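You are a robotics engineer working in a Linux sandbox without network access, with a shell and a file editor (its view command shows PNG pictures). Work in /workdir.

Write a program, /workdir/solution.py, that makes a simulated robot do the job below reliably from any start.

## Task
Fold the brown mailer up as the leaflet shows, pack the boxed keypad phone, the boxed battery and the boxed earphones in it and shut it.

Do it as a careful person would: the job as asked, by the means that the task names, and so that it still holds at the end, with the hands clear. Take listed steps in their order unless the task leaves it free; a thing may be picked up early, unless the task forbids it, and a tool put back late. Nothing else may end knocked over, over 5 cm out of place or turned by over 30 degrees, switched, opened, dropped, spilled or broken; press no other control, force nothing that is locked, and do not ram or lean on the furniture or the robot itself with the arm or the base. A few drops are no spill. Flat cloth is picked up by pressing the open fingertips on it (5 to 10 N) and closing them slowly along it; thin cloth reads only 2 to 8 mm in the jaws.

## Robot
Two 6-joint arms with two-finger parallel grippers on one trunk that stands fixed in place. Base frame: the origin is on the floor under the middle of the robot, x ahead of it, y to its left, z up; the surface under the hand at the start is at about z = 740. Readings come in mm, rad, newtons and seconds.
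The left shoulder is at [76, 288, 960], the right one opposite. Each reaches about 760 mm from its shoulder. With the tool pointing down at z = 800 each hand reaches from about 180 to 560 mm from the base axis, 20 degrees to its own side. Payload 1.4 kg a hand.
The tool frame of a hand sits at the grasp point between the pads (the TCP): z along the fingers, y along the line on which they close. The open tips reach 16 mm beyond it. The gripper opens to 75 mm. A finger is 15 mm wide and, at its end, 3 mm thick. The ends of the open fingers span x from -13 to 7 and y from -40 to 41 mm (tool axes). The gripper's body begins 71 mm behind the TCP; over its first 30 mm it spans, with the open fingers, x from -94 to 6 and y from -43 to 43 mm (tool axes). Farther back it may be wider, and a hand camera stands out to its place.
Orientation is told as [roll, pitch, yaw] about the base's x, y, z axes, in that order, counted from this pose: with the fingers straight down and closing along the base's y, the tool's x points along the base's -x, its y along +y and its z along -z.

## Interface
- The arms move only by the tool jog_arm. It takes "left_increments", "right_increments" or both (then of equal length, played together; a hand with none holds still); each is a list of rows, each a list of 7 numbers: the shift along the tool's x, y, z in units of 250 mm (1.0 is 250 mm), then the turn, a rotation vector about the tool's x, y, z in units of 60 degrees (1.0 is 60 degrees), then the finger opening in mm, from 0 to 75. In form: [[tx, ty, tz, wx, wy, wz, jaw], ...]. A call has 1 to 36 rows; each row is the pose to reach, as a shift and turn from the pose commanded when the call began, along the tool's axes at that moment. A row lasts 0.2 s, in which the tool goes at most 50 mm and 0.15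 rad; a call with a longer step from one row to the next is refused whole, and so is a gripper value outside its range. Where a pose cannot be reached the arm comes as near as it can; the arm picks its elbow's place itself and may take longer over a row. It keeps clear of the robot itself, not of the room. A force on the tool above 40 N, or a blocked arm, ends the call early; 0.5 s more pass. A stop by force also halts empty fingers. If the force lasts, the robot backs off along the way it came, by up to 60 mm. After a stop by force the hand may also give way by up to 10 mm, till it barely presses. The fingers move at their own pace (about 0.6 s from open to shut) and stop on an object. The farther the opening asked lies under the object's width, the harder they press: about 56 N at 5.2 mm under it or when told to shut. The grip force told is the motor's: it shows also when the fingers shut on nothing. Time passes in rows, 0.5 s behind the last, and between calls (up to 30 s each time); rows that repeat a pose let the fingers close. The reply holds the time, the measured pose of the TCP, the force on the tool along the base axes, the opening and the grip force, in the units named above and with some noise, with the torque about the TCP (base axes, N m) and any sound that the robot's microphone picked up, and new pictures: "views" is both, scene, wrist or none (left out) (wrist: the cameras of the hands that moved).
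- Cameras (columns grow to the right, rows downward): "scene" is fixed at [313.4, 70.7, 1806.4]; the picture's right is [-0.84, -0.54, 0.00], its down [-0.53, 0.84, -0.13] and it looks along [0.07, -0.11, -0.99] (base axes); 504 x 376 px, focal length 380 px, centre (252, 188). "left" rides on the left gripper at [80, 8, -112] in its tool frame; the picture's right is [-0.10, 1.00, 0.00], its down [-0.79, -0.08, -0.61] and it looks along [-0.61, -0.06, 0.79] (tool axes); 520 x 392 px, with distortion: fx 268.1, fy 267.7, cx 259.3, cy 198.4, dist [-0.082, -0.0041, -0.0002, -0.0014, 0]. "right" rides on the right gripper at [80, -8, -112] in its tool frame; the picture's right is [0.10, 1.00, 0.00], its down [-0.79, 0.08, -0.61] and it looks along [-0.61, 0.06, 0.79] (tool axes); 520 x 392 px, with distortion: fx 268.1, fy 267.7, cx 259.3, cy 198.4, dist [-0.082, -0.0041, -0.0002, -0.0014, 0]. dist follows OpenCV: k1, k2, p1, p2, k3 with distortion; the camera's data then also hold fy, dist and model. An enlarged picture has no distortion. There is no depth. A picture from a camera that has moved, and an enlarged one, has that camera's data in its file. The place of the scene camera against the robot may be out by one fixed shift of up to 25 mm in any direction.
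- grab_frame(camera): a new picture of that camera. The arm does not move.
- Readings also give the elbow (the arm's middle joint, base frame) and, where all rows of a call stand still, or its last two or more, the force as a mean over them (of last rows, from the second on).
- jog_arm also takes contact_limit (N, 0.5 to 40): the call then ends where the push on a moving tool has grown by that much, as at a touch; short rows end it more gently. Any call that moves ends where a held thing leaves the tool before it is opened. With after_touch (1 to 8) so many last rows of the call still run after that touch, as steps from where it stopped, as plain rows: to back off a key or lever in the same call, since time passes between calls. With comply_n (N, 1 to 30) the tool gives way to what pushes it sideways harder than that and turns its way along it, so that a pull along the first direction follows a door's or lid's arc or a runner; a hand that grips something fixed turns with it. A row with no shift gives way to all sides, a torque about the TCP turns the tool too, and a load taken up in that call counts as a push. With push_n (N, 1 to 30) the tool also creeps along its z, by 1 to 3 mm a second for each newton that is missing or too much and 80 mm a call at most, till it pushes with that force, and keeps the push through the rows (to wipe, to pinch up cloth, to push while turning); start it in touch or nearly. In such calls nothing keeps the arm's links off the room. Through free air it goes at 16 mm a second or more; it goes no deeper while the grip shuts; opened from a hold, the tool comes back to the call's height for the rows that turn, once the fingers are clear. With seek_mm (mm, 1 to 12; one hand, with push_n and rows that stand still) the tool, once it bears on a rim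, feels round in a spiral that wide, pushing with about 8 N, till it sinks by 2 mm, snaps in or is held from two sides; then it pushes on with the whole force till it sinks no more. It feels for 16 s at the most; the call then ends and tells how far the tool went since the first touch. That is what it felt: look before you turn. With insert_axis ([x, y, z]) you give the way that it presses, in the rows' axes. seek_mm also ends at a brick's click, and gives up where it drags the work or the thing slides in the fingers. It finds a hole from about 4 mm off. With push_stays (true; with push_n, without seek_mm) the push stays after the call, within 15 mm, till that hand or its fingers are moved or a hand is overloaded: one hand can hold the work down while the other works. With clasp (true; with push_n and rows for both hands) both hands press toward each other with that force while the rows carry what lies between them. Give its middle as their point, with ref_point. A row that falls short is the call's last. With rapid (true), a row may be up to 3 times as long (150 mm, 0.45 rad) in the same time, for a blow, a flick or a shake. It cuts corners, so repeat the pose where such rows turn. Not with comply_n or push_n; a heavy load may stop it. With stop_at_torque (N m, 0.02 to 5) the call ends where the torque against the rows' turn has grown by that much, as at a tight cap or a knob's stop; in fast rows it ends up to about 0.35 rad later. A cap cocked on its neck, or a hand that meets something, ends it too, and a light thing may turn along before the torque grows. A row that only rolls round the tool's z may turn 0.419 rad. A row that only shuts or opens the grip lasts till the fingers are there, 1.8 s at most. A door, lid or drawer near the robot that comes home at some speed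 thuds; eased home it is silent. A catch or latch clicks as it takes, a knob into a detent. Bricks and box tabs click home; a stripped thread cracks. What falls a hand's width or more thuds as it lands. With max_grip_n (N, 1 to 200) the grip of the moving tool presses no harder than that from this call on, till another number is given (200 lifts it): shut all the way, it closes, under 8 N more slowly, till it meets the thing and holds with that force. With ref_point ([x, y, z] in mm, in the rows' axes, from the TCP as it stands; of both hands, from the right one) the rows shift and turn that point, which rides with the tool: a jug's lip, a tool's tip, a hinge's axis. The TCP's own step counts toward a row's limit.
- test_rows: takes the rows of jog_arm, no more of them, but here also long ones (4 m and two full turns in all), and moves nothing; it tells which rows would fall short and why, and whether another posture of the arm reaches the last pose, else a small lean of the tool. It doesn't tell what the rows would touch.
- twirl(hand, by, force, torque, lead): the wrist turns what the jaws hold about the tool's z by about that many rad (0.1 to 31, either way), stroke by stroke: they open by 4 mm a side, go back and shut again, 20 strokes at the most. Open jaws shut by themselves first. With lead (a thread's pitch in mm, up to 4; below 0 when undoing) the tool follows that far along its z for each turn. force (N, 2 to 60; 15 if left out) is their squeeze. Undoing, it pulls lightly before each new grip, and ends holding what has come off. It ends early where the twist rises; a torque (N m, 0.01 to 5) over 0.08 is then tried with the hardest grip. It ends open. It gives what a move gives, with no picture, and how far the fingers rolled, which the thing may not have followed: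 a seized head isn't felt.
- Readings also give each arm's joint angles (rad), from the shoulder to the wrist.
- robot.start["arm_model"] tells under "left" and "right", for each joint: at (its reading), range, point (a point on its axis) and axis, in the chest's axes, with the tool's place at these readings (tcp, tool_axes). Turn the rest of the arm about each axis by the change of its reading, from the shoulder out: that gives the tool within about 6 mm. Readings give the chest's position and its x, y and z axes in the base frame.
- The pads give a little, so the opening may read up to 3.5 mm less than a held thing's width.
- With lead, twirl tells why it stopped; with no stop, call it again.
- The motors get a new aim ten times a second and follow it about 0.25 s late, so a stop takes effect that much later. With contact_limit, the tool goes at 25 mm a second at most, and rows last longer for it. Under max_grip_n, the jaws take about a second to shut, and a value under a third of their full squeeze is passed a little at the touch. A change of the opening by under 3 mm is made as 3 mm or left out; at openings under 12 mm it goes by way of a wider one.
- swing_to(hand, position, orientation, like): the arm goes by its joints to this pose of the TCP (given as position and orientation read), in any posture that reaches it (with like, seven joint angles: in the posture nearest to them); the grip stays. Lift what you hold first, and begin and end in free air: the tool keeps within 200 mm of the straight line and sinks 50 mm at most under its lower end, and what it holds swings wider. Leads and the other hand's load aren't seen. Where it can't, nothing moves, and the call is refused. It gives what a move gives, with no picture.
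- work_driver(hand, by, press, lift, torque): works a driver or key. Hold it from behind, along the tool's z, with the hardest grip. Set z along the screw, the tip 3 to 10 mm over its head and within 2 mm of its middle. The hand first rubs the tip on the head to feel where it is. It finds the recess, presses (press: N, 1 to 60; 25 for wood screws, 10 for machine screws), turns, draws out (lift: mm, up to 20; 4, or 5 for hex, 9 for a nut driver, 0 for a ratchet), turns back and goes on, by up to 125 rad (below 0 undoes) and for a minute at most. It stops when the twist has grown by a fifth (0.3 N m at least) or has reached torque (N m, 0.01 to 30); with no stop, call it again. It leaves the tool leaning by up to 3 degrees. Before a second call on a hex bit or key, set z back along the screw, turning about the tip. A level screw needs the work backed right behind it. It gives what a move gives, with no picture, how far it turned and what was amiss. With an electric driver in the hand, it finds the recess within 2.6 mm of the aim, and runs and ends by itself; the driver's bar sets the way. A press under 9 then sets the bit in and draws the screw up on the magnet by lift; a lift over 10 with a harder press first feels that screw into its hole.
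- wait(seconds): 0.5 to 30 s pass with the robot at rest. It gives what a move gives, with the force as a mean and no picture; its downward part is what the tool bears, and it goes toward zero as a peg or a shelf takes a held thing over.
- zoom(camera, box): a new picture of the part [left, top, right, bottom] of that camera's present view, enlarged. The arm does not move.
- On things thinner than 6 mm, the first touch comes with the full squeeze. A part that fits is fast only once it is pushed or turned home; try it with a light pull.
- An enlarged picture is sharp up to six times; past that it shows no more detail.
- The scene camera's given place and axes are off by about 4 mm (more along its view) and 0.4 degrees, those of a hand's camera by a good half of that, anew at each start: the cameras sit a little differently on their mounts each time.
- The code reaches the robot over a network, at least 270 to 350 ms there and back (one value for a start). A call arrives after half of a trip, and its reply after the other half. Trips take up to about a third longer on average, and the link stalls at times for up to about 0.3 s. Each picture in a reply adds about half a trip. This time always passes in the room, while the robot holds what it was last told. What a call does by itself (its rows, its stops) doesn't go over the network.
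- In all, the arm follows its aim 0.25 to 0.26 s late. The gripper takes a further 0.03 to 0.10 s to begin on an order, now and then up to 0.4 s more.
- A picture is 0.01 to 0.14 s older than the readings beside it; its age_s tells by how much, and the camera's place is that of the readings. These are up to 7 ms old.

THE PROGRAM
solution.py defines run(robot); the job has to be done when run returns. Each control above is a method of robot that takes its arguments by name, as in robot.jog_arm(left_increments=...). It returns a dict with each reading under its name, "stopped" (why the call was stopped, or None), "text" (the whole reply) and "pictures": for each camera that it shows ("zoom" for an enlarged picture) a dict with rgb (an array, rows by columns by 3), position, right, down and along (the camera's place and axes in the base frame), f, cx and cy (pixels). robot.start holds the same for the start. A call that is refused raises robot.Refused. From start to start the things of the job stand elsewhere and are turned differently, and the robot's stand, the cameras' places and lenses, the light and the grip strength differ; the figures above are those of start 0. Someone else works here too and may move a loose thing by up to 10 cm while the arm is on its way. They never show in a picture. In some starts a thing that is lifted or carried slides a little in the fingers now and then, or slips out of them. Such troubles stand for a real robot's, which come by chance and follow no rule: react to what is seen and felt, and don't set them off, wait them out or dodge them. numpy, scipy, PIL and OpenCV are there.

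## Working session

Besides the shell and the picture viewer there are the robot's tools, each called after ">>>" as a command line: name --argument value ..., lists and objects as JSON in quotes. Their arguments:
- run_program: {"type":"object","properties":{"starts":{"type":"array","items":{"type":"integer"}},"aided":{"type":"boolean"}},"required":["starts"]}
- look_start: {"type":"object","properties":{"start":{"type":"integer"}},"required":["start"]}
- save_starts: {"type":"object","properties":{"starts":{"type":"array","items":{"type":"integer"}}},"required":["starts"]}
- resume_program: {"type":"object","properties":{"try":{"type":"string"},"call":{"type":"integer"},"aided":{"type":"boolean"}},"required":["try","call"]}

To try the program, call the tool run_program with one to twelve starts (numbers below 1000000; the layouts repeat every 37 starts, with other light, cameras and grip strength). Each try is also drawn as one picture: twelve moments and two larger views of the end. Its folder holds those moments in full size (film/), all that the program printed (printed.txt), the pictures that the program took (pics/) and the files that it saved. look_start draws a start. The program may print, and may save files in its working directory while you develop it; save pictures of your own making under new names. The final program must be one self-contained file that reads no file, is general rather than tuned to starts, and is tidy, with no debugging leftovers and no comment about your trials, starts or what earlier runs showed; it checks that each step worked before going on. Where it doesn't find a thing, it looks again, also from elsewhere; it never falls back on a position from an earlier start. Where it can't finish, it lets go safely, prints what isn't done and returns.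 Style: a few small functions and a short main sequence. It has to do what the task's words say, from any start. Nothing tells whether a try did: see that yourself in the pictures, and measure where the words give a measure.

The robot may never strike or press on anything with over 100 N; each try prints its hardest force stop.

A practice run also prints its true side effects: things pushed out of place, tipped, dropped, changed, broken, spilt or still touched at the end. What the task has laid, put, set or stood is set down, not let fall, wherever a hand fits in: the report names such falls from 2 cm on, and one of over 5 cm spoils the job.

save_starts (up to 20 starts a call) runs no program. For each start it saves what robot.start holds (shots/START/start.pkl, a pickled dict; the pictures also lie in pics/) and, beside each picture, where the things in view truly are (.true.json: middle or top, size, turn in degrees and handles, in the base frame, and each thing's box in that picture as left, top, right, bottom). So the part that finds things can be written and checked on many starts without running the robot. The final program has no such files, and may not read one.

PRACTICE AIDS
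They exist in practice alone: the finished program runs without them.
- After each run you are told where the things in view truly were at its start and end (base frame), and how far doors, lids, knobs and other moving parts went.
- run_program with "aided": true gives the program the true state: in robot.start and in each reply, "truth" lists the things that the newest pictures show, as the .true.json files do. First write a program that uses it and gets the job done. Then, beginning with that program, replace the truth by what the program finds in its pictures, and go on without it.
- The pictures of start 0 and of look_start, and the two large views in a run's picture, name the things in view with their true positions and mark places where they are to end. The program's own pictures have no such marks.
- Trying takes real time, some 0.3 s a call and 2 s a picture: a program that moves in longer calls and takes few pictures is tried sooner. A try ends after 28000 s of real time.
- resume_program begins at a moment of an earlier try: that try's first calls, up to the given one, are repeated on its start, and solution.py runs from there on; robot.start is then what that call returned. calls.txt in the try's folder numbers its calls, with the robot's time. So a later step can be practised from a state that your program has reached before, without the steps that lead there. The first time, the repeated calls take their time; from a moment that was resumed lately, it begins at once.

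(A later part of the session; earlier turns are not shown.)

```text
truly, at the end (base frame, mm): brown mailer middle [393.0, 3.0, 741.0], turned -97.0 degrees; boxed keypad phone middle [408.0, 10.0, 752.0], turned 83.0 degrees; brown mailer inside top [397.0, 3.0, 743.0], turned -97.0 degrees; boxed battery middle [396.0, 31.0, 770.0], turned 174.0 degrees; boxed earphones middle [383.0, -32.0, 770.0], turned 172.0 degrees; brown mailer left wall top middle [404.0, 98.0, 804.0], turned to 90.6 degrees (shut 90.0, open 0.0); brown mailer right wall top middle [382.0, -91.0, 804.0], turned to 92.6 degrees (shut 90.0, open 0.0); brown mailer left outer wall middle [404.0, 101.0, 773.0], turned to 89.6 degrees (shut 90.0, open 0.0); brown mailer right outer wall middle [381.0, -95.0, 773.0], turned to 89.6 degrees (shut 90.0, open 0.0); brown mailer left lid wing middle [403.0, 90.0, 781.0], turned to 89.3 degrees (shut 90.0, open 0.0); brown mailer left inner wall middle [404.0, 94.0, 773.0], turned to 88.7 degrees (shut 90.0, open 0.0); brown mailer right lid wing middle [383.0, -82.0, 781.0], turned to 93.2 degrees (shut 90.0, open 0.0); brown mailer right inner wall middle [382.0, -88.0, 773.0], turned to 86.8 degrees (shut 90.0, open 0.0); brown mailer lid middle [393.0, 3.0, 805.0], turned to 88.9 degrees (shut 90.0, open 0.0); brown mailer tuck flap middle [337.0, 10.0, 776.0], turned to 90.7 degrees (shut 90.0, open 0.0); brown mailer front wall middle [334.0, 10.0, 773.0], turned to 89.3 degrees (shut 90.0, open 0.0)
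truly, parts that move: brown mailer right front ear turns from 90 (shut) to 0 (open) degrees: -0 at the start, -74.1 to 154.9 on the way, 89.5 at the end; brown mailer right back ear turns from 90 (shut) to 0 (open) degrees: 0 at the start, -35.6 to 153.9 on the way, 89.5 at the end; brown mailer right lid wing turns from 90 (shut) to 0 (open) degrees: 0 at the start, -3.4 to 169.5 on the way, 93.2 at the end; brown mailer right inner wall turns from 90 (shut) to 0 (open) degrees: -0 at the start, -0 to 105.8 on the way, 86.8 at the end; brown mailer right outer wall turns from 90 (shut) to 0 (open) degrees: -0 at the start, -0.4 to 90.4 on the way, 89.6 at the end; brown mailer front wall turns from 90 (shut) to 0 (open) degrees: 0 at the start, -0.2 to 159.8 on the way, 89.3 at the end; brown mailer right wall top turns from 90 (shut) to 0 (open) degrees: -0 at the start, -0.4 to 99.1 on the way, 92.6 at the end; brown mailer back wall turns from 90 (shut) to 0 (open) degrees: -0 at the start, -0 to 150.7 on the way, 91.1 at the end
DONE

start 60: the program ran to its end; ended at 1021 s after 503 calls; force stops 0; side effects: none; picture: runs/069_start60/film.png
truly, at the start (base frame, mm): brown mailer middle [359.0, -262.0, 741.0], turned -81.0 degrees; boxed keypad phone middle [713.0, -169.0, 749.0], turned -18.0 degrees; brown mailer inside top [363.0, -262.0, 743.0], turned -81.0 degrees; boxed battery middle [143.0, -497.0, 748.0], turned -4.0 degrees; boxed earphones middle [306.0, -545.0, 748.0], turned -2.0 degrees; brown mailer left inner wall middle [329.0, -65.0, 741.0], turned to -0.0 degrees (shut 90.0, open 0.0); brown mailer left wall top middle [334.0, -99.0, 741.0], turned to -0.0 degrees (shut 90.0, open 0.0); brown mailer left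 outer wall middle [339.0, -134.0, 741.0], turned to -0.0 degrees (shut 90.0, open 0.0); brown mailer left front ear middle [253.0, -156.0, 741.0], turned to -0.0 degrees (shut 90.0, open 0.0); brown mailer right front ear middle [289.0, -396.0, 741.0], turned to -0.0 degrees (shut 90.0, open 0.0); brown mailer left back ear middle [429.0, -129.0, 741.0], turned to 0.0 degrees (shut 90.0, open 0.0); brown mailer right inner wall middle [389.0, -459.0, 741.0], turned to 0.0 degrees (shut 90.0, open 0.0); brown mailer right wall top middle [384.0, -425.0, 741.0], turned to 0.0 degrees (shut 90.0, open 0.0); brown mailer front wall middle [270.0, -276.0, 741.0], turned to 0.0 degrees (shut 90.0, open 0.0); brown mailer right outer wall middle [379.0, -391.0, 741.0], turned to -0.0 degrees (shut 90.0, open 0.0); brown mailer left lid wing middle [520.0, -126.0, 741.0], turned to 0.0 degrees (shut 90.0, open 0.0)
truly, at the end (base frame, mm): brown mailer middle [363.0, -120.0, 741.0], turned -57.0 degrees; boxed keypad phone middle [623.0, -404.0, 749.0], turned 45.0 degrees; brown mailer inside top [366.0, -118.0, 743.0], turned -57.0 degrees; boxed battery middle [143.0, -497.0, 748.0], turned -4.0 degrees; boxed earphones middle [306.0, -545.0, 748.0], turned -2.0 degrees; brown mailer right front ear middle [354.0, -271.0, 742.0], turned to 1.3 degrees (shut 90.0, open 0.0); brown mailer front wall middle [287.0, -170.0, 742.0], turned to 0.7 degrees (shut 90.0, open 0.0); brown mailer right outer wall middle [434.0, -229.0, 742.0], turned to 0.0 degrees (shut 90.0, open 0.0); brown mailer right wall top middle [453.0, -259.0, 742.0], turned to -0.4 degrees (shut 90.0, open 0.0); brown mailer right inner wall middle [471.0, -287.0, 742.0], turned to 0.3 degrees (shut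 90.0, open 0.0); brown mailer right back ear middle [492.0, -181.0, 767.0], turned to -1.1 degrees (shut 90.0, open 0.0); brown mailer right lid wing middle [523.0, -148.0, 846.0], turned to 0.0 degrees (shut 90.0, open 0.0); brown mailer left front ear middle [222.0, -67.0, 742.0], turned to -0.3 degrees (shut 90.0, open 0.0); brown mailer back wall middle [426.0, -79.0, 769.0], turned to 59.4 degrees (shut 90.0, open 0.0); brown mailer left lid wing middle [402.0, 36.0, 847.0], turned to 4.8 degrees (shut 90.0, open 0.0); brown mailer left inner wall middle [254.0, 47.0, 738.0], turned to -0.5 degrees (shut 90.0, open 0.0)
truly, parts that move: brown mailer left inner wall turns from 90 (shut) to 0 (open) degrees: -0 at the start, -0.5 to -0 on the way, -0.5 at the end; brown mailer left wall top turns from 90 (shut) to 0 (open) degrees: -0 at the start, -0.7 to -0 on the way, -0.7 at the end; brown mailer left outer wall turns from 90 (shut) to 0 (open) degrees: -0 at the start, -12 to -0 on the way, -1.5 at the end; brown mailer left front ear turns from 90 (shut) to 0 (open) degrees: -0 at the start, -0.3 to -0 on the way, -0.3 at the end; brown mailer right front ear turns from 90 (shut) to 0 (open) degrees: -0 at the start, -0 to 2.1 on the way, 1.3 at the end; brown mailer left back ear turns from 90 (shut) to 0 (open) degrees: 0 at the start, 0 to 61 on the way, 24.4 at the end; brown mailer right inner wall turns from 90 (shut) to 0 (open) degrees: 0 at the start, 0 to 1.1 on the way, 0.3 at the end; brown mailer right wall top turns from 90 (shut) to 0 (open) degrees: 0 at the start, -0.6 to 2.4 on the way, -0.4 at the end
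Trouble: the mailer is not where it was
FAILED raising the back wall 503

start 62: the program ran to its end; ended at 1179 s after 566 calls; force stops 1, the hardest at 40 N; side effects: none; picture: runs/069_start62/film.png
truly, at the start (base frame, mm): brown mailer middle [378.0, -311.0, 741.0], turned -159.0 degrees; boxed keypad phone middle [667.0, -74.0, 749.0], turned -38.0 degrees; brown mailer inside top [379.0, -315.0, 743.0], turned -159.0 degrees; boxed battery middle [143.0, -520.0, 748.0], turned -139.0 degrees; boxed earphones middle [254.0, -584.0, 748.0], turned -12.0 degrees; brown mailer right outer wall middle [257.0, -358.0, 741.0], turned to -0.0 degrees (shut 90.0, open 0.0); brown mailer right back ear middle [298.0, -438.0, 741.0], turned to 0.0 degrees (shut 90.0, open 0.0); brown mailer right wall top middle [224.0, -371.0, 741.0], turned to 0.0 degrees (shut 90.0, open 0.0); brown mailer right inner wall middle [192.0, -384.0, 741.0], turned to 0.0 degrees (shut 90.0, open 0.0); brown mailer front wall middle [345.0, -227.0, 741.0], turned to 0.0 degrees (shut 90.0, open 0.0); brown mailer right front ear middle [233.0, -272.0, 741.0], turned to -0.0 degrees (shut 90.0, open 0.0); brown mailer back wall middle [411.0, -395.0, 741.0], turned to -0.0 degrees (shut 90.0, open 0.0); brown mailer right lid wing middle [341.0, -519.0, 741.0], turned to 0.0 degrees (shut 90.0, open 0.0); brown mailer left front ear middle [458.0, -184.0, 741.0], turned to -0.0 degrees (shut 90.0, open 0.0); brown mailer lid middle [443.0, -478.0, 741.0], turned to -0.0 degrees (shut 90.0, open 0.0); brown mailer left back ear middle [523.0, -350.0, 741.0], turned to 0.0 degrees (shut 90.0, open 0.0)
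truly, at the end (base frame, mm): brown mailer middle [374.0, -165.0, 742.0], turned -60.0 degrees; boxed keypad phone middle [439.0, -660.0, 749.0], turned -1.0 degrees; brown mailer inside top [378.0, -163.0, 743.0], turned -60.0 degrees; boxed battery middle [143.0, -520.0, 748.0], turned -139.0 degrees; boxed earphones middle [254.0, -584.0, 748.0], turned -12.0 degrees; brown mailer right front ear middle [358.0, -315.0, 742.0], turned to 0.6 degrees (shut 90.0, open 0.0); brown mailer front wall middle [296.0, -211.0, 742.0], turned to 0.6 degrees (shut 90.0, open 0.0); brown mailer right outer wall middle [440.0, -277.0, 742.0], turned to -0.4 degrees (shut 90.0, open 0.0); brown mailer right wall top middle [457.0, -308.0, 742.0], turned to -0.5 degrees (shut 90.0, open 0.0); brown mailer right inner wall middle [475.0, -337.0, 742.0], turned to 0.8 degrees (shut 90.0, open 0.0); brown mailer right lid wing middle [507.0, -215.0, 859.0], turned to -1.1 degrees (shut 90.0, open 0.0); brown mailer right back ear middle [493.0, -236.0, 771.0], turned to -1.2 degrees (shut 90.0, open 0.0); brown mailer lid middle [451.0, -120.0, 858.0], turned to -0.0 degrees (shut 90.0, open 0.0); brown mailer left front ear middle [236.0, -105.0, 742.0], turned to 0.1 degrees (shut 90.0, open 0.0); brown mailer back wall middle [432.0, -131.0, 772.0], turned to 75.7 degrees (shut 90.0, open 0.0); brown mailer tuck flap middle [469.0, -109.0, 941.0], turned to 0.1 degrees (shut 90.0, open 0.0)
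truly, parts that move: brown mailer right outer wall turns from 90 (shut) to 0 (open) degrees: -0 at the start, -1.6 to 1.1 on the way, -0.4 at the end; brown mailer right back ear turns from 90 (shut) to 0 (open) degrees: 0 at the start, -1.6 to 0.7 on the way, -1.2 at the end; brown mailer right wall top turns from 90 (shut) to 0 (open) degrees: 0 at the start, -0.7 to 0.2 on the way, -0.5 at the end; brown mailer right inner wall turns from 90 (shut) to 0 (open) degrees: 0 at the start, 0 to 1.2 on the way, 0.8 at the end; brown mailer front wall turns from 90 (shut) to 0 (open) degrees: 0 at the start, 0 to 2.9 on the way, 0.6 at the end; brown mailer right front ear turns from 90 (shut) to 0 (open) degrees: -0 at the start, -0 to 0.9 on the way, 0.6 at the end; brown mailer back wall turns from 90 (shut) to 0 (open) degrees: -0 at the start, -0.1 to 135.1 on the way, 75.7 at the end; brown mailer right lid wing turns from 90 (shut) to 0 (open) degrees: 0 at the start, -10.7 to 3.8 on the way, -1.1 at the end
Trouble: an arm met something unforeseen
Trouble: the mailer is not where it was
Trouble: the mailer is not where it was
FAILED raising the back wall 566

start 64: the program ran to its end; ended at 916 s after 443 calls; force stops 3, the hardest at 40 N; side effects: none; picture: runs/069_start64/film.png
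truly, at the start (base frame, mm): brown mailer middle [437.0, -188.0, 741.0], turned 178.0 degrees; boxed keypad phone middle [625.0, -26.0, 749.0], turned 44.0 degrees; brown mailer inside top [437.0, -192.0, 743.0], turned 178.0 degrees; boxed battery middle [224.0, -463.0, 748.0], turned 67.0 degrees; boxed earphones middle [226.0, -310.0, 748.0], turned 147.0 degrees; brown mailer right lid wing middle [322.0, -365.0, 741.0], turned to 0.0 degrees (shut 90.0, open 0.0); brown mailer right front ear middle [319.0, -95.0, 741.0], turned to -0.0 degrees (shut 90.0, open 0.0); brown mailer right back ear middle [313.0, -273.0, 741.0], turned to 0.0 degrees (shut 90.0, open 0.0); brown mailer right wall top middle [272.0, -183.0, 741.0], turned to 0.0 degrees (shut 90.0, open 0.0); brown mailer right outer wall middle [307.0, -184.0, 741.0], turned to -0.0 degrees (shut 90.0, open 0.0); brown mailer right inner wall middle [238.0, -182.0, 741.0], turned to 0.0 degrees (shut 90.0, open 0.0); brown mailer front wall middle [440.0, -97.0, 741.0], turned to 0.0 degrees (shut 90.0, open 0.0); brown mailer lid middle [432.0, -367.0, 741.0], turned to -0.0 degrees (shut 90.0, open 0.0); brown mailer tuck flap middle [430.0, -452.0, 741.0], turned to -0.0 degrees (shut 90.0, open 0.0); brown mailer back wall middle [435.0, -278.0, 741.0], turned to -0.0 degrees (shut 90.0, open 0.0); brown mailer left lid wing middle [542.0, -371.0, 741.0], turned to 0.0 degrees (shut 90.0, open 0.0)
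truly, at the end (base frame, mm): brown mailer middle [536.0, -79.0, 741.0], turned -108.0 degrees; boxed keypad phone middle [397.0, -527.0, 749.0], turned -1.0 degrees; brown mailer inside top [540.0, -81.0, 743.0], turned -108.0 degrees; boxed battery middle [224.0, -463.0, 748.0], turned 67.0 degrees; boxed earphones middle [253.0, -557.0, 748.0], turned 179.0 degrees; brown mailer right front ear middle [426.0, -172.0, 766.0], turned to 0.7 degrees (shut 90.0, open 0.0); brown mailer right inner wall middle [476.0, -269.0, 742.0], turned to 0.1 degrees (shut 90.0, open 0.0); brown mailer right wall top middle [486.0, -237.0, 742.0], turned to -0.1 degrees (shut 90.0, open 0.0); brown mailer right outer wall middle [497.0, -203.0, 742.0], turned to 0.0 degrees (shut 90.0, open 0.0); brown mailer right lid wing middle [578.0, -208.0, 861.0], turned to 0.1 degrees (shut 90.0, open 0.0); brown mailer right back ear middle [570.0, -215.0, 770.0], turned to -21.3 degrees (shut 90.0, open 0.0); brown mailer front wall middle [462.0, -56.0, 767.0], turned to 54.2 degrees (shut 90.0, open 0.0); brown mailer left front ear middle [511.0, 48.0, 776.0], turned to 42.6 degrees (shut 90.0, open 0.0); brown mailer lid middle [611.0, -103.0, 860.0], turned to 0.0 degrees (shut 90.0, open 0.0); brown mailer tuck flap middle [624.0, -107.0, 944.0], turned to 0.0 degrees (shut 90.0, open 0.0); brown mailer back wall middle [597.0, -99.0, 773.0], turned to 80.6 degrees (shut 90.0, open 0.0)
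truly, parts that move: brown mailer right lid wing turns from 90 (shut) to 0 (open) degrees: 0 at the start, 0 to 0.2 on the way, 0.1 at the end; brown mailer right front ear turns from 90 (shut) to 0 (open) degrees: -0 at the start, -0 to 1 on the way, 0.7 at the end; brown mailer right back ear turns from 90 (shut) to 0 (open) degrees: 0 at the start, -40.3 to 0.2 on the way, -21.3 at the end; brown mailer right wall top turns from 90 (shut) to 0 (open) degrees: 0 at the start, -0.4 to 0 on the way, -0.1 at the end; brown mailer right outer wall turns from 90 (shut) to 0 (open) degrees: -0 at the start, -0.5 to 1.1 on the way, 0 at the end; brown mailer right inner wall turns from 90 (shut) to 0 (open) degrees: 0 at the start, 0 to 0.5 on the way, 0.1 at the end; brown mailer front wall turns from 90 (shut) to 0 (open) degrees: 0 at the start, 0 to 93.6 on the way, 54.2 at the end; brown mailer lid turns from 90 (shut) to 0 (open) degrees: -0 at the start, -0.4 to 7 on the way, 0 at the end
Trouble: an arm met something unforeseen
Trouble: an arm met something unforeseen
Trouble: an arm met something unforeseen
Trouble: an arm met something unforeseen
Trouble: an arm met something unforeseen
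FAILED raising the front wall 443

start 91: the program ran to its end; ended at 1275 s after 622 calls; force stops 0; side effects: none; picture: runs/069_start91/film.png
truly, at the start (base frame, mm): brown mailer middle [415.0, -141.0, 741.0], turned -74.0 degrees; boxed keypad phone middle [332.0, 307.0, 749.0], turned 115.0 degrees; brown mailer inside top [419.0, -140.0, 743.0], turned -74.0 degrees; boxed battery middle [231.0, -201.0, 748.0], turned -85.0 degrees; boxed earphones middle [311.0, -433.0, 748.0], turned -157.0 degrees; brown mailer left front ear middle [295.0, -50.0, 741.0], turned to -0.0 degrees (shut 90.0, open 0.0); brown mailer left inner wall middle [359.0, 50.0, 741.0], turned to 0.0 degrees (shut 90.0, open 0.0); brown mailer left wall top middle [369.0, 17.0, 741.0], turned to 0.0 degrees (shut 90.0, open 0.0); brown mailer left outer wall middle [378.0, -16.0, 741.0], turned to -0.0 degrees (shut 90.0, open 0.0); brown mailer right front ear middle [363.0, -282.0, 741.0], turned to -0.0 degrees (shut 90.0, open 0.0); brown mailer right outer wall middle [451.0, -266.0, 741.0], turned to -0.0 degrees (shut 90.0, open 0.0); brown mailer right wall top middle [461.0, -299.0, 741.0], turned to 0.0 degrees (shut 90.0, open 0.0); brown mailer right inner wall middle [470.0, -332.0, 741.0], turned to 0.0 degrees (shut 90.0, open 0.0); brown mailer front wall middle [328.0, -166.0, 741.0], turned to 0.0 degrees (shut 90.0, open 0.0); brown mailer left back ear middle [466.0, 0.0, 741.0], turned to 0.0 degrees (shut 90.0, open 0.0); brown mailer right back ear middle [534.0, -232.0, 741.0], turned to 0.0 degrees (shut 90.0, open 0.0)
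truly, at the end (base frame, mm): brown mailer middle [399.0, -9.0, 741.0], turned -91.0 degrees; boxed keypad phone middle [410.0, -6.0, 752.0], turned -91.0 degrees; brown mailer inside top [403.0, -9.0, 743.0], turned -91.0 degrees; boxed battery middle [396.0, 20.0, 770.0], turned -179.0 degrees; boxed earphones middle [395.0, -45.0, 770.0], turned 180.0 degrees; brown mailer left wall top middle [400.0, 86.0, 805.0], turned to 88.2 degrees (shut 90.0, open 0.0); brown mailer right wall top middle [397.0, -104.0, 804.0], turned to 92.3 degrees (shut 90.0, open 0.0); brown mailer left outer wall middle [400.0, 89.0, 773.0], turned to 89.6 degrees (shut 90.0, open 0.0); brown mailer left front ear middle [367.0, 86.0, 772.0], turned to 89.5 degrees (shut 90.0, open 0.0); brown mailer left lid wing middle [401.0, 78.0, 779.0], turned to 89.1 degrees (shut 90.0, open 0.0); brown mailer right outer wall middle [397.0, -108.0, 773.0], turned to 89.6 degrees (shut 90.0, open 0.0); brown mailer left inner wall middle [400.0, 82.0, 774.0], turned to 91.2 degrees (shut 90.0, open 0.0); brown mailer right lid wing middle [398.0, -97.0, 779.0], turned to 89.1 degrees (shut 90.0, open 0.0); brown mailer right inner wall middle [397.0, -101.0, 773.0], turned to 87.1 degrees (shut 90.0, open 0.0); brown mailer left back ear middle [432.0, 85.0, 771.0], turned to 89.5 degrees (shut 90.0, open 0.0); brown mailer right back ear middle [429.0, -105.0, 771.0], turned to 89.5 degrees (shut 90.0, open 0.0)
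truly, parts that move: brown mailer left front ear turns from 90 (shut) to 0 (open) degrees: -0 at the start, -70.1 to 154.4 on the way, 89.5 at the end; brown mailer left inner wall turns from 90 (shut) to 0 (open) degrees: 0 at the start, 0 to 110.3 on the way, 91.2 at the end; brown mailer left wall top turns from 90 (shut) to 0 (open) degrees: 0 at the start, -0.1 to 98.9 on the way, 88.2 at the end; brown mailer left outer wall turns from 90 (shut) to 0 (open) degrees: -0 at the start, -5.8 to 90.4 on the way, 89.6 at the end; brown mailer right front ear turns from 90 (shut) to 0 (open) degrees: -0 at the start, -70.1 to 154.2 on the way, 89.5 at the end; brown mailer right outer wall turns from 90 (shut) to 0 (open) degrees: -0 at the start, -0.2 to 90.4 on the way, 89.6 at the end; brown mailer right wall top turns from 90 (shut) to 0 (open) degrees: 0 at the start, -0.4 to 98.7 on the way, 92.3 at the end; brown mailer right inner wall turns from 90 (shut) to 0 (open) degrees: 0 at the start, 0 to 106.2 on the way, 87.1 at the end
DONE

start 82: the program ran to its end; ended at 1273 s after 632 calls; force stops 0; side effects: none; picture: runs/069_start82/film.png
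truly, at the start (base frame, mm): brown mailer middle [425.0, -10.0, 741.0], turned -65.0 degrees; boxed keypad phone middle [662.0, 327.0, 749.0], turned -50.0 degrees; brown mailer inside top [428.0, -8.0, 743.0], turned -65.0 degrees; boxed battery middle [402.0, -280.0, 748.0], turned -163.0 degrees; boxed earphones middle [564.0, -329.0, 748.0], turned -128.0 degrees; brown mailer left front ear middle [292.0, 61.0, 741.0], turned to -0.0 degrees (shut 90.0, open 0.0); brown mailer left wall top middle [354.0, 139.0, 741.0], turned to 0.0 degrees (shut 90.0, open 0.0); brown mailer left outer wall middle [369.0, 108.0, 741.0], turned to -0.0 degrees (shut 90.0, open 0.0); brown mailer left inner wall middle [339.0, 170.0, 741.0], turned to 0.0 degrees (shut 90.0, open 0.0); brown mailer left back ear middle [453.0, 138.0, 741.0], turned to 0.0 degrees (shut 90.0, open 0.0); brown mailer front wall middle [343.0, -49.0, 741.0], turned to 0.0 degrees (shut 90.0, open 0.0); brown mailer right front ear middle [396.0, -158.0, 741.0], turned to -0.0 degrees (shut 90.0, open 0.0); brown mailer back wall middle [507.0, 29.0, 741.0], turned to -0.0 degrees (shut 90.0, open 0.0); brown mailer right wall top middle [495.0, -159.0, 741.0], turned to 0.0 degrees (shut 90.0, open 0.0); brown mailer right outer wall middle [480.0, -127.0, 741.0], turned to -0.0 degrees (shut 90.0, open 0.0); brown mailer right inner wall middle [510.0, -190.0, 741.0], turned to 0.0 degrees (shut 90.0, open 0.0)
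truly, at the end (base frame, mm): brown mailer middle [392.0, 5.0, 741.0], turned -89.0 degrees; boxed keypad phone middle [404.0, 12.0, 752.0], turned -89.0 degrees; brown mailer inside top [396.0, 5.0, 743.0], turned -89.0 degrees; boxed earphones middle [390.0, -33.0, 770.0], turned -179.0 degrees; brown mailer left wall top middle [391.0, 100.0, 805.0], turned to 90.1 degrees (shut 90.0, open 0.0); brown mailer right wall top middle [393.0, -90.0, 804.0], turned to 91.4 degrees (shut 90.0, open 0.0); brown mailer left outer wall middle [391.0, 104.0, 773.0], turned to 89.6 degrees (shut 90.0, open 0.0); brown mailer left lid wing middle [390.0, 92.0, 783.0], turned to 89.0 degrees (shut 90.0, open 0.0); brown mailer right outer wall middle [393.0, -94.0, 773.0], turned to 89.6 degrees (shut 90.0, open 0.0); brown mailer left inner wall middle [391.0, 96.0, 774.0], turned to 89.3 degrees (shut 90.0, open 0.0); brown mailer left front ear middle [358.0, 100.0, 772.0], turned to 89.5 degrees (shut 90.0, open 0.0); brown mailer right lid wing middle [392.0, -82.0, 783.0], turned to 90.1 degrees (shut 90.0, open 0.0); brown mailer right inner wall middle [393.0, -86.0, 773.0], turned to 88.0 degrees (shut 90.0, open 0.0); brown mailer left back ear middle [423.0, 101.0, 771.0], turned to 89.5 degrees (shut 90.0, open 0.0); brown mailer right front ear middle [360.0, -91.0, 772.0], turned to 89.5 degrees (shut 90.0, open 0.0); brown mailer right back ear middle [426.0, -90.0, 771.0], turned to 89.5 degrees (shut 90.0, open 0.0)
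truly, parts that move: brown mailer left front ear turns from 90 (shut) to 0 (open) degrees: -0 at the start, -74.1 to 154.6 on the way, 89.5 at the end; brown mailer left wall top turns from 90 (shut) to 0 (open) degrees: 0 at the start, -0.2 to 98.2 on the way, 90.1 at the end; brown mailer left outer wall turns from 90 (shut) to 0 (open) degrees: -0 at the start, -8.7 to 90.4 on the way, 89.6 at the end; brown mailer left inner wall turns from 90 (shut) to 0 (open) degrees: 0 at the start, 0 to 111 on the way, 89.3 at the end; brown mailer left back ear turns from 90 (shut) to 0 (open) degrees: 0 at the start, -41.4 to 151.4 on the way, 89.5 at the end; brown mailer front wall turns from 90 (shut) to 0 (open) degrees: 0 at the start, 0 to 160.2 on the way, 89.2 at the end; brown mailer right front ear turns from 90 (shut) to 0 (open) degrees: -0 at the start, -74.9 to 153.9 on the way, 89.5 at the end; brown mailer back wall turns from 90 (shut) to 0 (open) degrees: -0 at the start, -0 to 152.4 on the way, 91.1 at the end
DONE

start 88: the program ran to its end; ended at 1350 s after 678 calls; force stops 0; side effects: none; picture: runs/069_start88/film.png
truly, at the start (base frame, mm): brown mailer middle [466.0, 16.0, 741.0], turned -60.0 degrees; boxed keypad phone middle [370.0, 388.0, 749.0], turned 108.0 degrees; brown mailer inside top [470.0, 18.0, 743.0], turned -60.0 degrees; boxed battery middle [566.0, -305.0, 748.0], turned 0.0 degrees; boxed earphones middle [605.0, -218.0, 748.0], turned -90.0 degrees; brown mailer left front ear middle [329.0, 77.0, 741.0], turned to -0.0 degrees (shut 90.0, open 0.0); brown mailer left wall top middle [384.0, 159.0, 741.0], turned to 0.0 degrees (shut 90.0, open 0.0); brown mailer left inner wall middle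 [367.0, 189.0, 741.0], turned to 0.0 degrees (shut 90.0, open 0.0); brown mailer left outer wall middle [402.0, 129.0, 741.0], turned to -0.0 degrees (shut 90.0, open 0.0); brown mailer right front ear middle [449.0, -134.0, 741.0], turned to -0.0 degrees (shut 90.0, open 0.0); brown mailer front wall middle [388.0, -29.0, 741.0], turned to 0.0 degrees (shut 90.0, open 0.0); brown mailer left back ear middle [483.0, 165.0, 741.0], turned to 0.0 degrees (shut 90.0, open 0.0); brown mailer right outer wall middle [531.0, -97.0, 741.0], turned to -0.0 degrees (shut 90.0, open 0.0); brown mailer right wall top middle [548.0, -127.0, 741.0], turned to 0.0 degrees (shut 90.0, open 0.0); brown mailer right inner wall middle [565.0, -157.0, 741.0], turned to 0.0 degrees (shut 90.0, open 0.0); brown mailer back wall middle [545.0, 61.0, 741.0], turned to -0.0 degrees (shut 90.0, open 0.0)
truly, at the end (base frame, mm): brown mailer middle [406.0, 4.0, 741.0], turned -92.0 degrees; boxed keypad phone middle [417.0, 7.0, 752.0], turned -93.0 degrees; brown mailer inside top [410.0, 4.0, 743.0], turned -92.0 degrees; boxed battery middle [401.0, 34.0, 770.0], turned -2.0 degrees; boxed earphones middle [402.0, -32.0, 770.0], turned 179.0 degrees; brown mailer right wall top middle [402.0, -91.0, 805.0], turned to 89.7 degrees (shut 90.0, open 0.0); brown mailer left wall top middle [409.0, 99.0, 805.0], turned to 85.4 degrees (shut 90.0, open 0.0); brown mailer right outer wall middle [402.0, -95.0, 773.0], turned to 89.6 degrees (shut 90.0, open 0.0); brown mailer left outer wall middle [410.0, 102.0, 773.0], turned to 89.6 degrees (shut 90.0, open 0.0); brown mailer left front ear middle [376.0, 100.0, 772.0], turned to 89.5 degrees (shut 90.0, open 0.0); brown mailer right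 inner wall middle [402.0, -88.0, 774.0], turned to 89.6 degrees (shut 90.0, open 0.0); brown mailer left lid wing middle [410.0, 91.0, 779.0], turned to 89.1 degrees (shut 90.0, open 0.0); brown mailer left inner wall middle [409.0, 95.0, 774.0], turned to 93.9 degrees (shut 90.0, open 0.0); brown mailer right back ear middle [434.0, -92.0, 771.0], turned to 89.5 degrees (shut 90.0, open 0.0); brown mailer right lid wing middle [403.0, -81.0, 779.0], turned to 94.1 degrees (shut 90.0, open 0.0); brown mailer right front ear middle [369.0, -90.0, 772.0], turned to 89.5 degrees (shut 90.0, open 0.0)
truly, parts that move: brown mailer left front ear turns from 90 (shut) to 0 (open) degrees: -0 at the start, -73.2 to 153.6 on the way, 89.5 at the end; brown mailer left wall top turns from 90 (shut) to 0 (open) degrees: 0 at the start, -0.1 to 96.6 on the way, 85.4 at the end; brown mailer left inner wall turns from 90 (shut) to 0 (open) degrees: 0 at the start, 0 to 110.8 on the way, 93.9 at the end; brown mailer left outer wall turns from 90 (shut) to 0 (open) degrees: -0 at the start, -5.4 to 90.4 on the way, 89.6 at the end; brown mailer right front ear turns from 90 (shut) to 0 (open) degrees: -0 at the start, -73.2 to 154.8 on the way, 89.5 at the end; brown mailer front wall turns from 90 (shut) to 0 (open) degrees: 0 at the start, 0 to 159.5 on the way, 89.2 at the end; brown mailer left back ear turns from 90 (shut) to 0 (open) degrees: 0 at the start, -23.6 to 154 on the way, 89.5 at the end; brown mailer right outer wall turns from 90 (shut) to 0 (open) degrees: -0 at the start, -0.3 to 90.4 on the way, 89.6 at the end
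DONE

start 100: the program ran to its end; ended at 1301 s after 634 calls; force stops 0; side effects: none; picture: runs/069_start100/film.png
truly, at the start (base frame, mm): brown mailer middle [440.0, 18.0, 741.0], turned -94.0 degrees; boxed keypad phone middle [380.0, 378.0, 749.0], turned -12.0 degrees; brown mailer inside top [444.0, 18.0, 743.0], turned -94.0 degrees; boxed battery middle [430.0, -277.0, 748.0], turned -48.0 degrees; boxed earphones middle [616.0, -252.0, 748.0], turned -84.0 degrees; brown mailer left front ear middle [359.0, 145.0, 741.0], turned to -0.0 degrees (shut 90.0, open 0.0); brown mailer front wall middle [350.0, 24.0, 741.0], turned to 0.0 degrees (shut 90.0, open 0.0); brown mailer left outer wall middle [449.0, 148.0, 741.0], turned to -0.0 degrees (shut 90.0, open 0.0); brown mailer left wall top middle [451.0, 183.0, 741.0], turned to 0.0 degrees (shut 90.0, open 0.0); brown mailer left inner wall middle [453.0, 217.0, 741.0], turned to 0.0 degrees (shut 90.0, open 0.0); brown mailer right front ear middle [343.0, -97.0, 741.0], turned to -0.0 degrees (shut 90.0, open 0.0); brown mailer left back ear middle [537.0, 133.0, 741.0], turned to 0.0 degrees (shut 90.0, open 0.0); brown mailer back wall middle [531.0, 12.0, 741.0], turned to -0.0 degrees (shut 90.0, open 0.0); brown mailer right outer wall middle [432.0, -111.0, 741.0], turned to -0.0 degrees (shut 90.0, open 0.0); brown mailer right wall top middle [430.0, -146.0, 741.0], turned to 0.0 degrees (shut 90.0, open 0.0); brown mailer right back ear middle [521.0, -108.0, 741.0], turned to 0.0 degrees (shut 90.0, open 0.0)
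truly, at the end (base frame, mm): brown mailer middle [398.0, -4.0, 741.0], turned -92.0 degrees; boxed keypad phone middle [409.0, -3.0, 752.0], turned -93.0 degrees; brown mailer inside top [402.0, -4.0, 743.0], turned -92.0 degrees; boxed battery middle [396.0, 26.0, 770.0], turned 0.0 degrees; boxed earphones middle [394.0, -39.0, 770.0], turned 179.0 degrees; brown mailer right wall top middle [395.0, -99.0, 804.0], turned to 91.6 degrees (shut 90.0, open 0.0); brown mailer left wall top middle [401.0, 92.0, 805.0], turned to 89.3 degrees (shut 90.0, open 0.0); brown mailer right outer wall middle [394.0, -102.0, 773.0], turned to 89.6 degrees (shut 90.0, open 0.0); brown mailer left outer wall middle [401.0, 95.0, 773.0], turned to 89.6 degrees (shut 90.0, open 0.0); brown mailer right lid wing middle [395.0, -91.0, 779.0], turned to 89.0 degrees (shut 90.0, open 0.0); brown mailer right inner wall middle [395.0, -95.0, 773.0], turned to 87.8 degrees (shut 90.0, open 0.0); brown mailer left lid wing middle [402.0, 84.0, 779.0], turned to 89.1 degrees (shut 90.0, open 0.0); brown mailer left inner wall middle [401.0, 88.0, 774.0], turned to 90.0 degrees (shut 90.0, open 0.0); brown mailer lid middle [398.0, -4.0, 802.0], turned to 91.1 degrees (shut 90.0, open 0.0); brown mailer front wall middle [339.0, -1.0, 773.0], turned to 89.2 degrees (shut 90.0, open 0.0); brown mailer tuck flap middle [342.0, -2.0, 772.0], turned to 88.5 degrees (shut 90.0, open 0.0)
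truly, parts that move: brown mailer left front ear turns from 90 (shut) to 0 (open) degrees: -0 at the start, -74.4 to 155.3 on the way, 89.5 at the end; brown mailer front wall turns from 90 (shut) to 0 (open) degrees: 0 at the start, 0 to 160.1 on the way, 89.2 at the end; brown mailer left outer wall turns from 90 (shut) to 0 (open) degrees: -0 at the start, -7.5 to 90.4 on the way, 89.6 at the end; brown mailer left wall top turns from 90 (shut) to 0 (open) degrees: 0 at the start, -0.2 to 99 on the way, 89.3 at the end; brown mailer left inner wall turns from 90 (shut) to 0 (open) degrees: 0 at the start, 0 to 111 on the way, 90 at the end; brown mailer right front ear turns from 90 (shut) to 0 (open) degrees: -0 at the start, -74.7 to 154.5 on the way, 89.5 at the end; brown mailer left back ear turns from 90 (shut) to 0 (open) degrees: 0 at the start, -37.2 to 152.1 on the way, 89.5 at the end; brown mailer back wall turns from 90 (shut) to 0 (open) degrees: -0 at the start, -0 to 151.1 on the way, 91.2 at the end
DONE

start 66: the program ran to its end; ended at 1295 s after 651 calls; force stops 0; side effects: none; picture: runs/069_start66/film.png
truly, at the start (base frame, mm): brown mailer middle [315.0, 12.0, 741.0], turned -73.0 degrees; boxed keypad phone middle [584.0, 281.0, 749.0], turned -85.0 degrees; brown mailer inside top [319.0, 14.0, 743.0], turned -73.0 degrees; boxed battery middle [367.0, -325.0, 748.0], turned -35.0 degrees; boxed earphones middle [507.0, -222.0, 748.0], turned 70.0 degrees; brown mailer left outer wall middle [276.0, 137.0, 741.0], turned to -0.0 degrees (shut 90.0, open 0.0); brown mailer left back ear middle [364.0, 155.0, 741.0], turned to 0.0 degrees (shut 90.0, open 0.0); brown mailer back wall middle [401.0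, 39.0, 741.0], turned to -0.0 degrees (shut 90.0, open 0.0); brown mailer left wall top middle [266.0, 170.0, 741.0], turned to 0.0 degrees (shut 90.0, open 0.0); brown mailer left front ear middle [194.0, 102.0, 741.0], turned to -0.0 degrees (shut 90.0, open 0.0); brown mailer front wall middle [229.0, -14.0, 741.0], turned to 0.0 degrees (shut 90.0, open 0.0); brown mailer left inner wall middle [256.0, 203.0, 741.0], turned to 0.0 degrees (shut 90.0, open 0.0); brown mailer left lid wing middle [454.0, 171.0, 741.0], turned to 0.0 degrees (shut 90.0, open 0.0); brown mailer lid middle [486.0, 65.0, 741.0], turned to -0.0 degrees (shut 90.0, open 0.0); brown mailer right front ear middle [266.0, -130.0, 741.0], turned to -0.0 degrees (shut 90.0, open 0.0); brown mailer right outer wall middle [353.0, -112.0, 741.0], turned to -0.0 degrees (shut 90.0, open 0.0)
truly, at the end (base frame, mm): brown mailer middle [305.0, 33.0, 741.0], turned -96.0 degrees; boxed keypad phone middle [318.0, 39.0, 752.0], turned 85.0 degrees; brown mailer inside top [309.0, 33.0, 743.0], turned -96.0 degrees; boxed battery middle [307.0, 62.0, 770.0], turned -4.0 degrees; boxed earphones middle [304.0, -3.0, 770.0], turned -4.0 degrees; brown mailer left lid wing middle [310.0, 120.0, 819.0], turned to 89.9 degrees (shut 90.0, open 0.0); brown mailer left wall top middle [314.0, 128.0, 804.0], turned to 91.9 degrees (shut 90.0, open 0.0); brown mailer left back ear middle [346.0, 124.0, 771.0], turned to 89.5 degrees (shut 90.0, open 0.0); brown mailer left outer wall middle [314.0, 131.0, 773.0], turned to 89.6 degrees (shut 90.0, open 0.0); brown mailer left inner wall middle [314.0, 124.0, 773.0], turned to 87.5 degrees (shut 90.0, open 0.0); brown mailer right wall top middle [295.0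, -62.0, 804.0], turned to 91.4 degrees (shut 90.0, open 0.0); brown mailer right lid wing middle [293.0, -54.0, 819.0], turned to 88.2 degrees (shut 90.0, open 0.0); brown mailer right back ear middle [327.0, -65.0, 771.0], turned to 89.5 degrees (shut 90.0, open 0.0); brown mailer left front ear middle [282.0, 131.0, 771.0], turned to 89.5 degrees (shut 90.0, open 0.0); brown mailer right outer wall middle [295.0, -65.0, 773.0], turned to 89.6 degrees (shut 90.0, open 0.0); brown mailer right inner wall middle [296.0, -58.0, 773.0], turned to 87.9 degrees (shut 90.0, open 0.0)
truly, parts that move: brown mailer left outer wall turns from 90 (shut) to 0 (open) degrees: -0 at the start, -8 to 90.4 on the way, 89.6 at the end; brown mailer left back ear turns from 90 (shut) to 0 (open) degrees: 0 at the start, -41.9 to 152.3 on the way, 89.5 at the end; brown mailer back wall turns from 90 (shut) to 0 (open) degrees: -0 at the start, -0 to 152.6 on the way, 91.2 at the end; brown mailer left wall top turns from 90 (shut) to 0 (open) degrees: 0 at the start, -0.1 to 98.7 on the way, 91.9 at the end; brown mailer left front ear turns from 90 (shut) to 0 (open) degrees: -0 at the start, -67.4 to 154.2 on the way, 89.5 at the end; brown mailer front wall turns from 90 (shut) to 0 (open) degrees: 0 at the start, 0 to 157.9 on the way, 90.6 at the end; brown mailer left inner wall turns from 90 (shut) to 0 (open) degrees: 0 at the start, 0 to 110.4 on the way, 87.5 at the end; brown mailer left lid wing turns from 90 (shut) to 0 (open) degrees: 0 at the start, 0 to 170.6 on the way, 89.9 at the end
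DONE

start 96: the program ran to its end; ended at 1377 s after 687 calls; force stops 1, the hardest at 40 N; side effects: none; picture: runs/069_start96/film.png
truly, at the start (base frame, mm): brown mailer middle [397.0, -42.0, 741.0], turned 46.0 degrees; boxed keypad phone middle [347.0, 306.0, 749.0], turned 130.0 degrees; brown mailer inside top [395.0, -39.0, 743.0], turned 46.0 degrees; boxed battery middle [596.0, -214.0, 748.0], turned 29.0 degrees; boxed earphones middle [441.0, -424.0, 748.0], turned -127.0 degrees; brown mailer lid middle [268.0, 82.0, 741.0], turned to -0.0 degrees (shut 90.0, open 0.0); brown mailer left front ear middle [378.0, -191.0, 741.0], turned to -0.0 degrees (shut 90.0, open 0.0); brown mailer back wall middle [332.0, 21.0, 741.0], turned to -0.0 degrees (shut 90.0, open 0.0); brown mailer left wall top middle [283.0, -161.0, 741.0], turned to 0.0 degrees (shut 90.0, open 0.0); brown mailer left inner wall middle [260.0, -186.0, 741.0], turned to 0.0 degrees (shut 90.0, open 0.0); brown mailer left lid wing middle [191.0, 3.0, 741.0], turned to 0.0 degrees (shut 90.0, open 0.0); brown mailer left outer wall middle [307.0, -136.0, 741.0], turned to -0.0 degrees (shut 90.0, open 0.0); brown mailer tuck flap middle [206.0, 141.0, 741.0], turned to -0.0 degrees (shut 90.0, open 0.0); brown mailer left back ear middle [249.0, -68.0, 741.0], turned to 0.0 degrees (shut 90.0, open 0.0); brown mailer right lid wing middle [344.0, 162.0, 741.0], turned to 0.0 degrees (shut 90.0, open 0.0); brown mailer right back ear middle [417.0, 107.0, 741.0], turned to 0.0 degrees (shut 90.0, open 0.0)
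truly, at the end (base frame, mm): brown mailer middle [396.0, -1.0, 741.0], turned -91.0 degrees; boxed keypad phone middle [407.0, 5.0, 752.0], turned 90.0 degrees; brown mailer inside top [400.0, -1.0, 743.0], turned -91.0 degrees; boxed battery middle [391.0, 28.0, 770.0], turned 1.0 degrees; boxed earphones middle [397.0, -35.0, 770.0], turned -179.0 degrees; brown mailer left wall top middle [397.0, 94.0, 804.0], turned to 92.0 degrees (shut 90.0, open 0.0); brown mailer right wall top middle [395.0, -96.0, 805.0], turned to 89.6 degrees (shut 90.0, open 0.0); brown mailer left outer wall middle [397.0, 98.0, 773.0], turned to 89.6 degrees (shut 90.0, open 0.0); brown mailer left lid wing middle [398.0, 87.0, 779.0], turned to 89.0 degrees (shut 90.0, open 0.0); brown mailer right outer wall middle [395.0, -99.0, 773.0], turned to 89.6 degrees (shut 90.0, open 0.0); brown mailer left front ear middle [364.0, 95.0, 772.0], turned to 89.5 degrees (shut 90.0, open 0.0); brown mailer left inner wall middle [397.0, 91.0, 773.0], turned to 87.3 degrees (shut 90.0, open 0.0); brown mailer right lid wing middle [396.0, -88.0, 779.0], turned to 89.1 degrees (shut 90.0, open 0.0); brown mailer left back ear middle [430.0, 94.0, 771.0], turned to 89.5 degrees (shut 90.0, open 0.0); brown mailer right inner wall middle [395.0, -92.0, 774.0], turned to 89.7 degrees (shut 90.0, open 0.0); brown mailer right front ear middle [362.0, -95.0, 772.0], turned to 89.5 degrees (shut 90.0, open 0.0)
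truly, parts that move: brown mailer lid turns from 90 (shut) to 0 (open) degrees: -0 at the start, -4.7 to 91.5 on the way, 91.4 at the end; brown mailer left front ear turns from 90 (shut) to 0 (open) degrees: -0 at the start, -72.4 to 154.8 on the way, 89.5 at the end; brown mailer back wall turns from 90 (shut) to 0 (open) degrees: -0 at the start, -0 to 152.9 on the way, 90.8 at the end; brown mailer left wall top turns from 90 (shut) to 0 (open) degrees: 0 at the start, -0.3 to 99.2 on the way, 92 at the end; brown mailer left inner wall turns from 90 (shut) to 0 (open) degrees: 0 at the start, 0 to 111.1 on the way, 87.3 at the end; brown mailer left lid wing turns from 90 (shut) to 0 (open) degrees: 0 at the start, 0 to 167.4 on the way, 89 at the end; brown mailer left outer wall turns from 90 (shut) to 0 (open) degrees: -0 at the start, -5.4 to 90.4 on the way, 89.6 at the end; brown mailer tuck flap turns from 90 (shut) to 0 (open) degrees: -0 at the start, -0 to 140.8 on the way, 88.1 at the end
Trouble: an arm met something unforeseen
DONE
```

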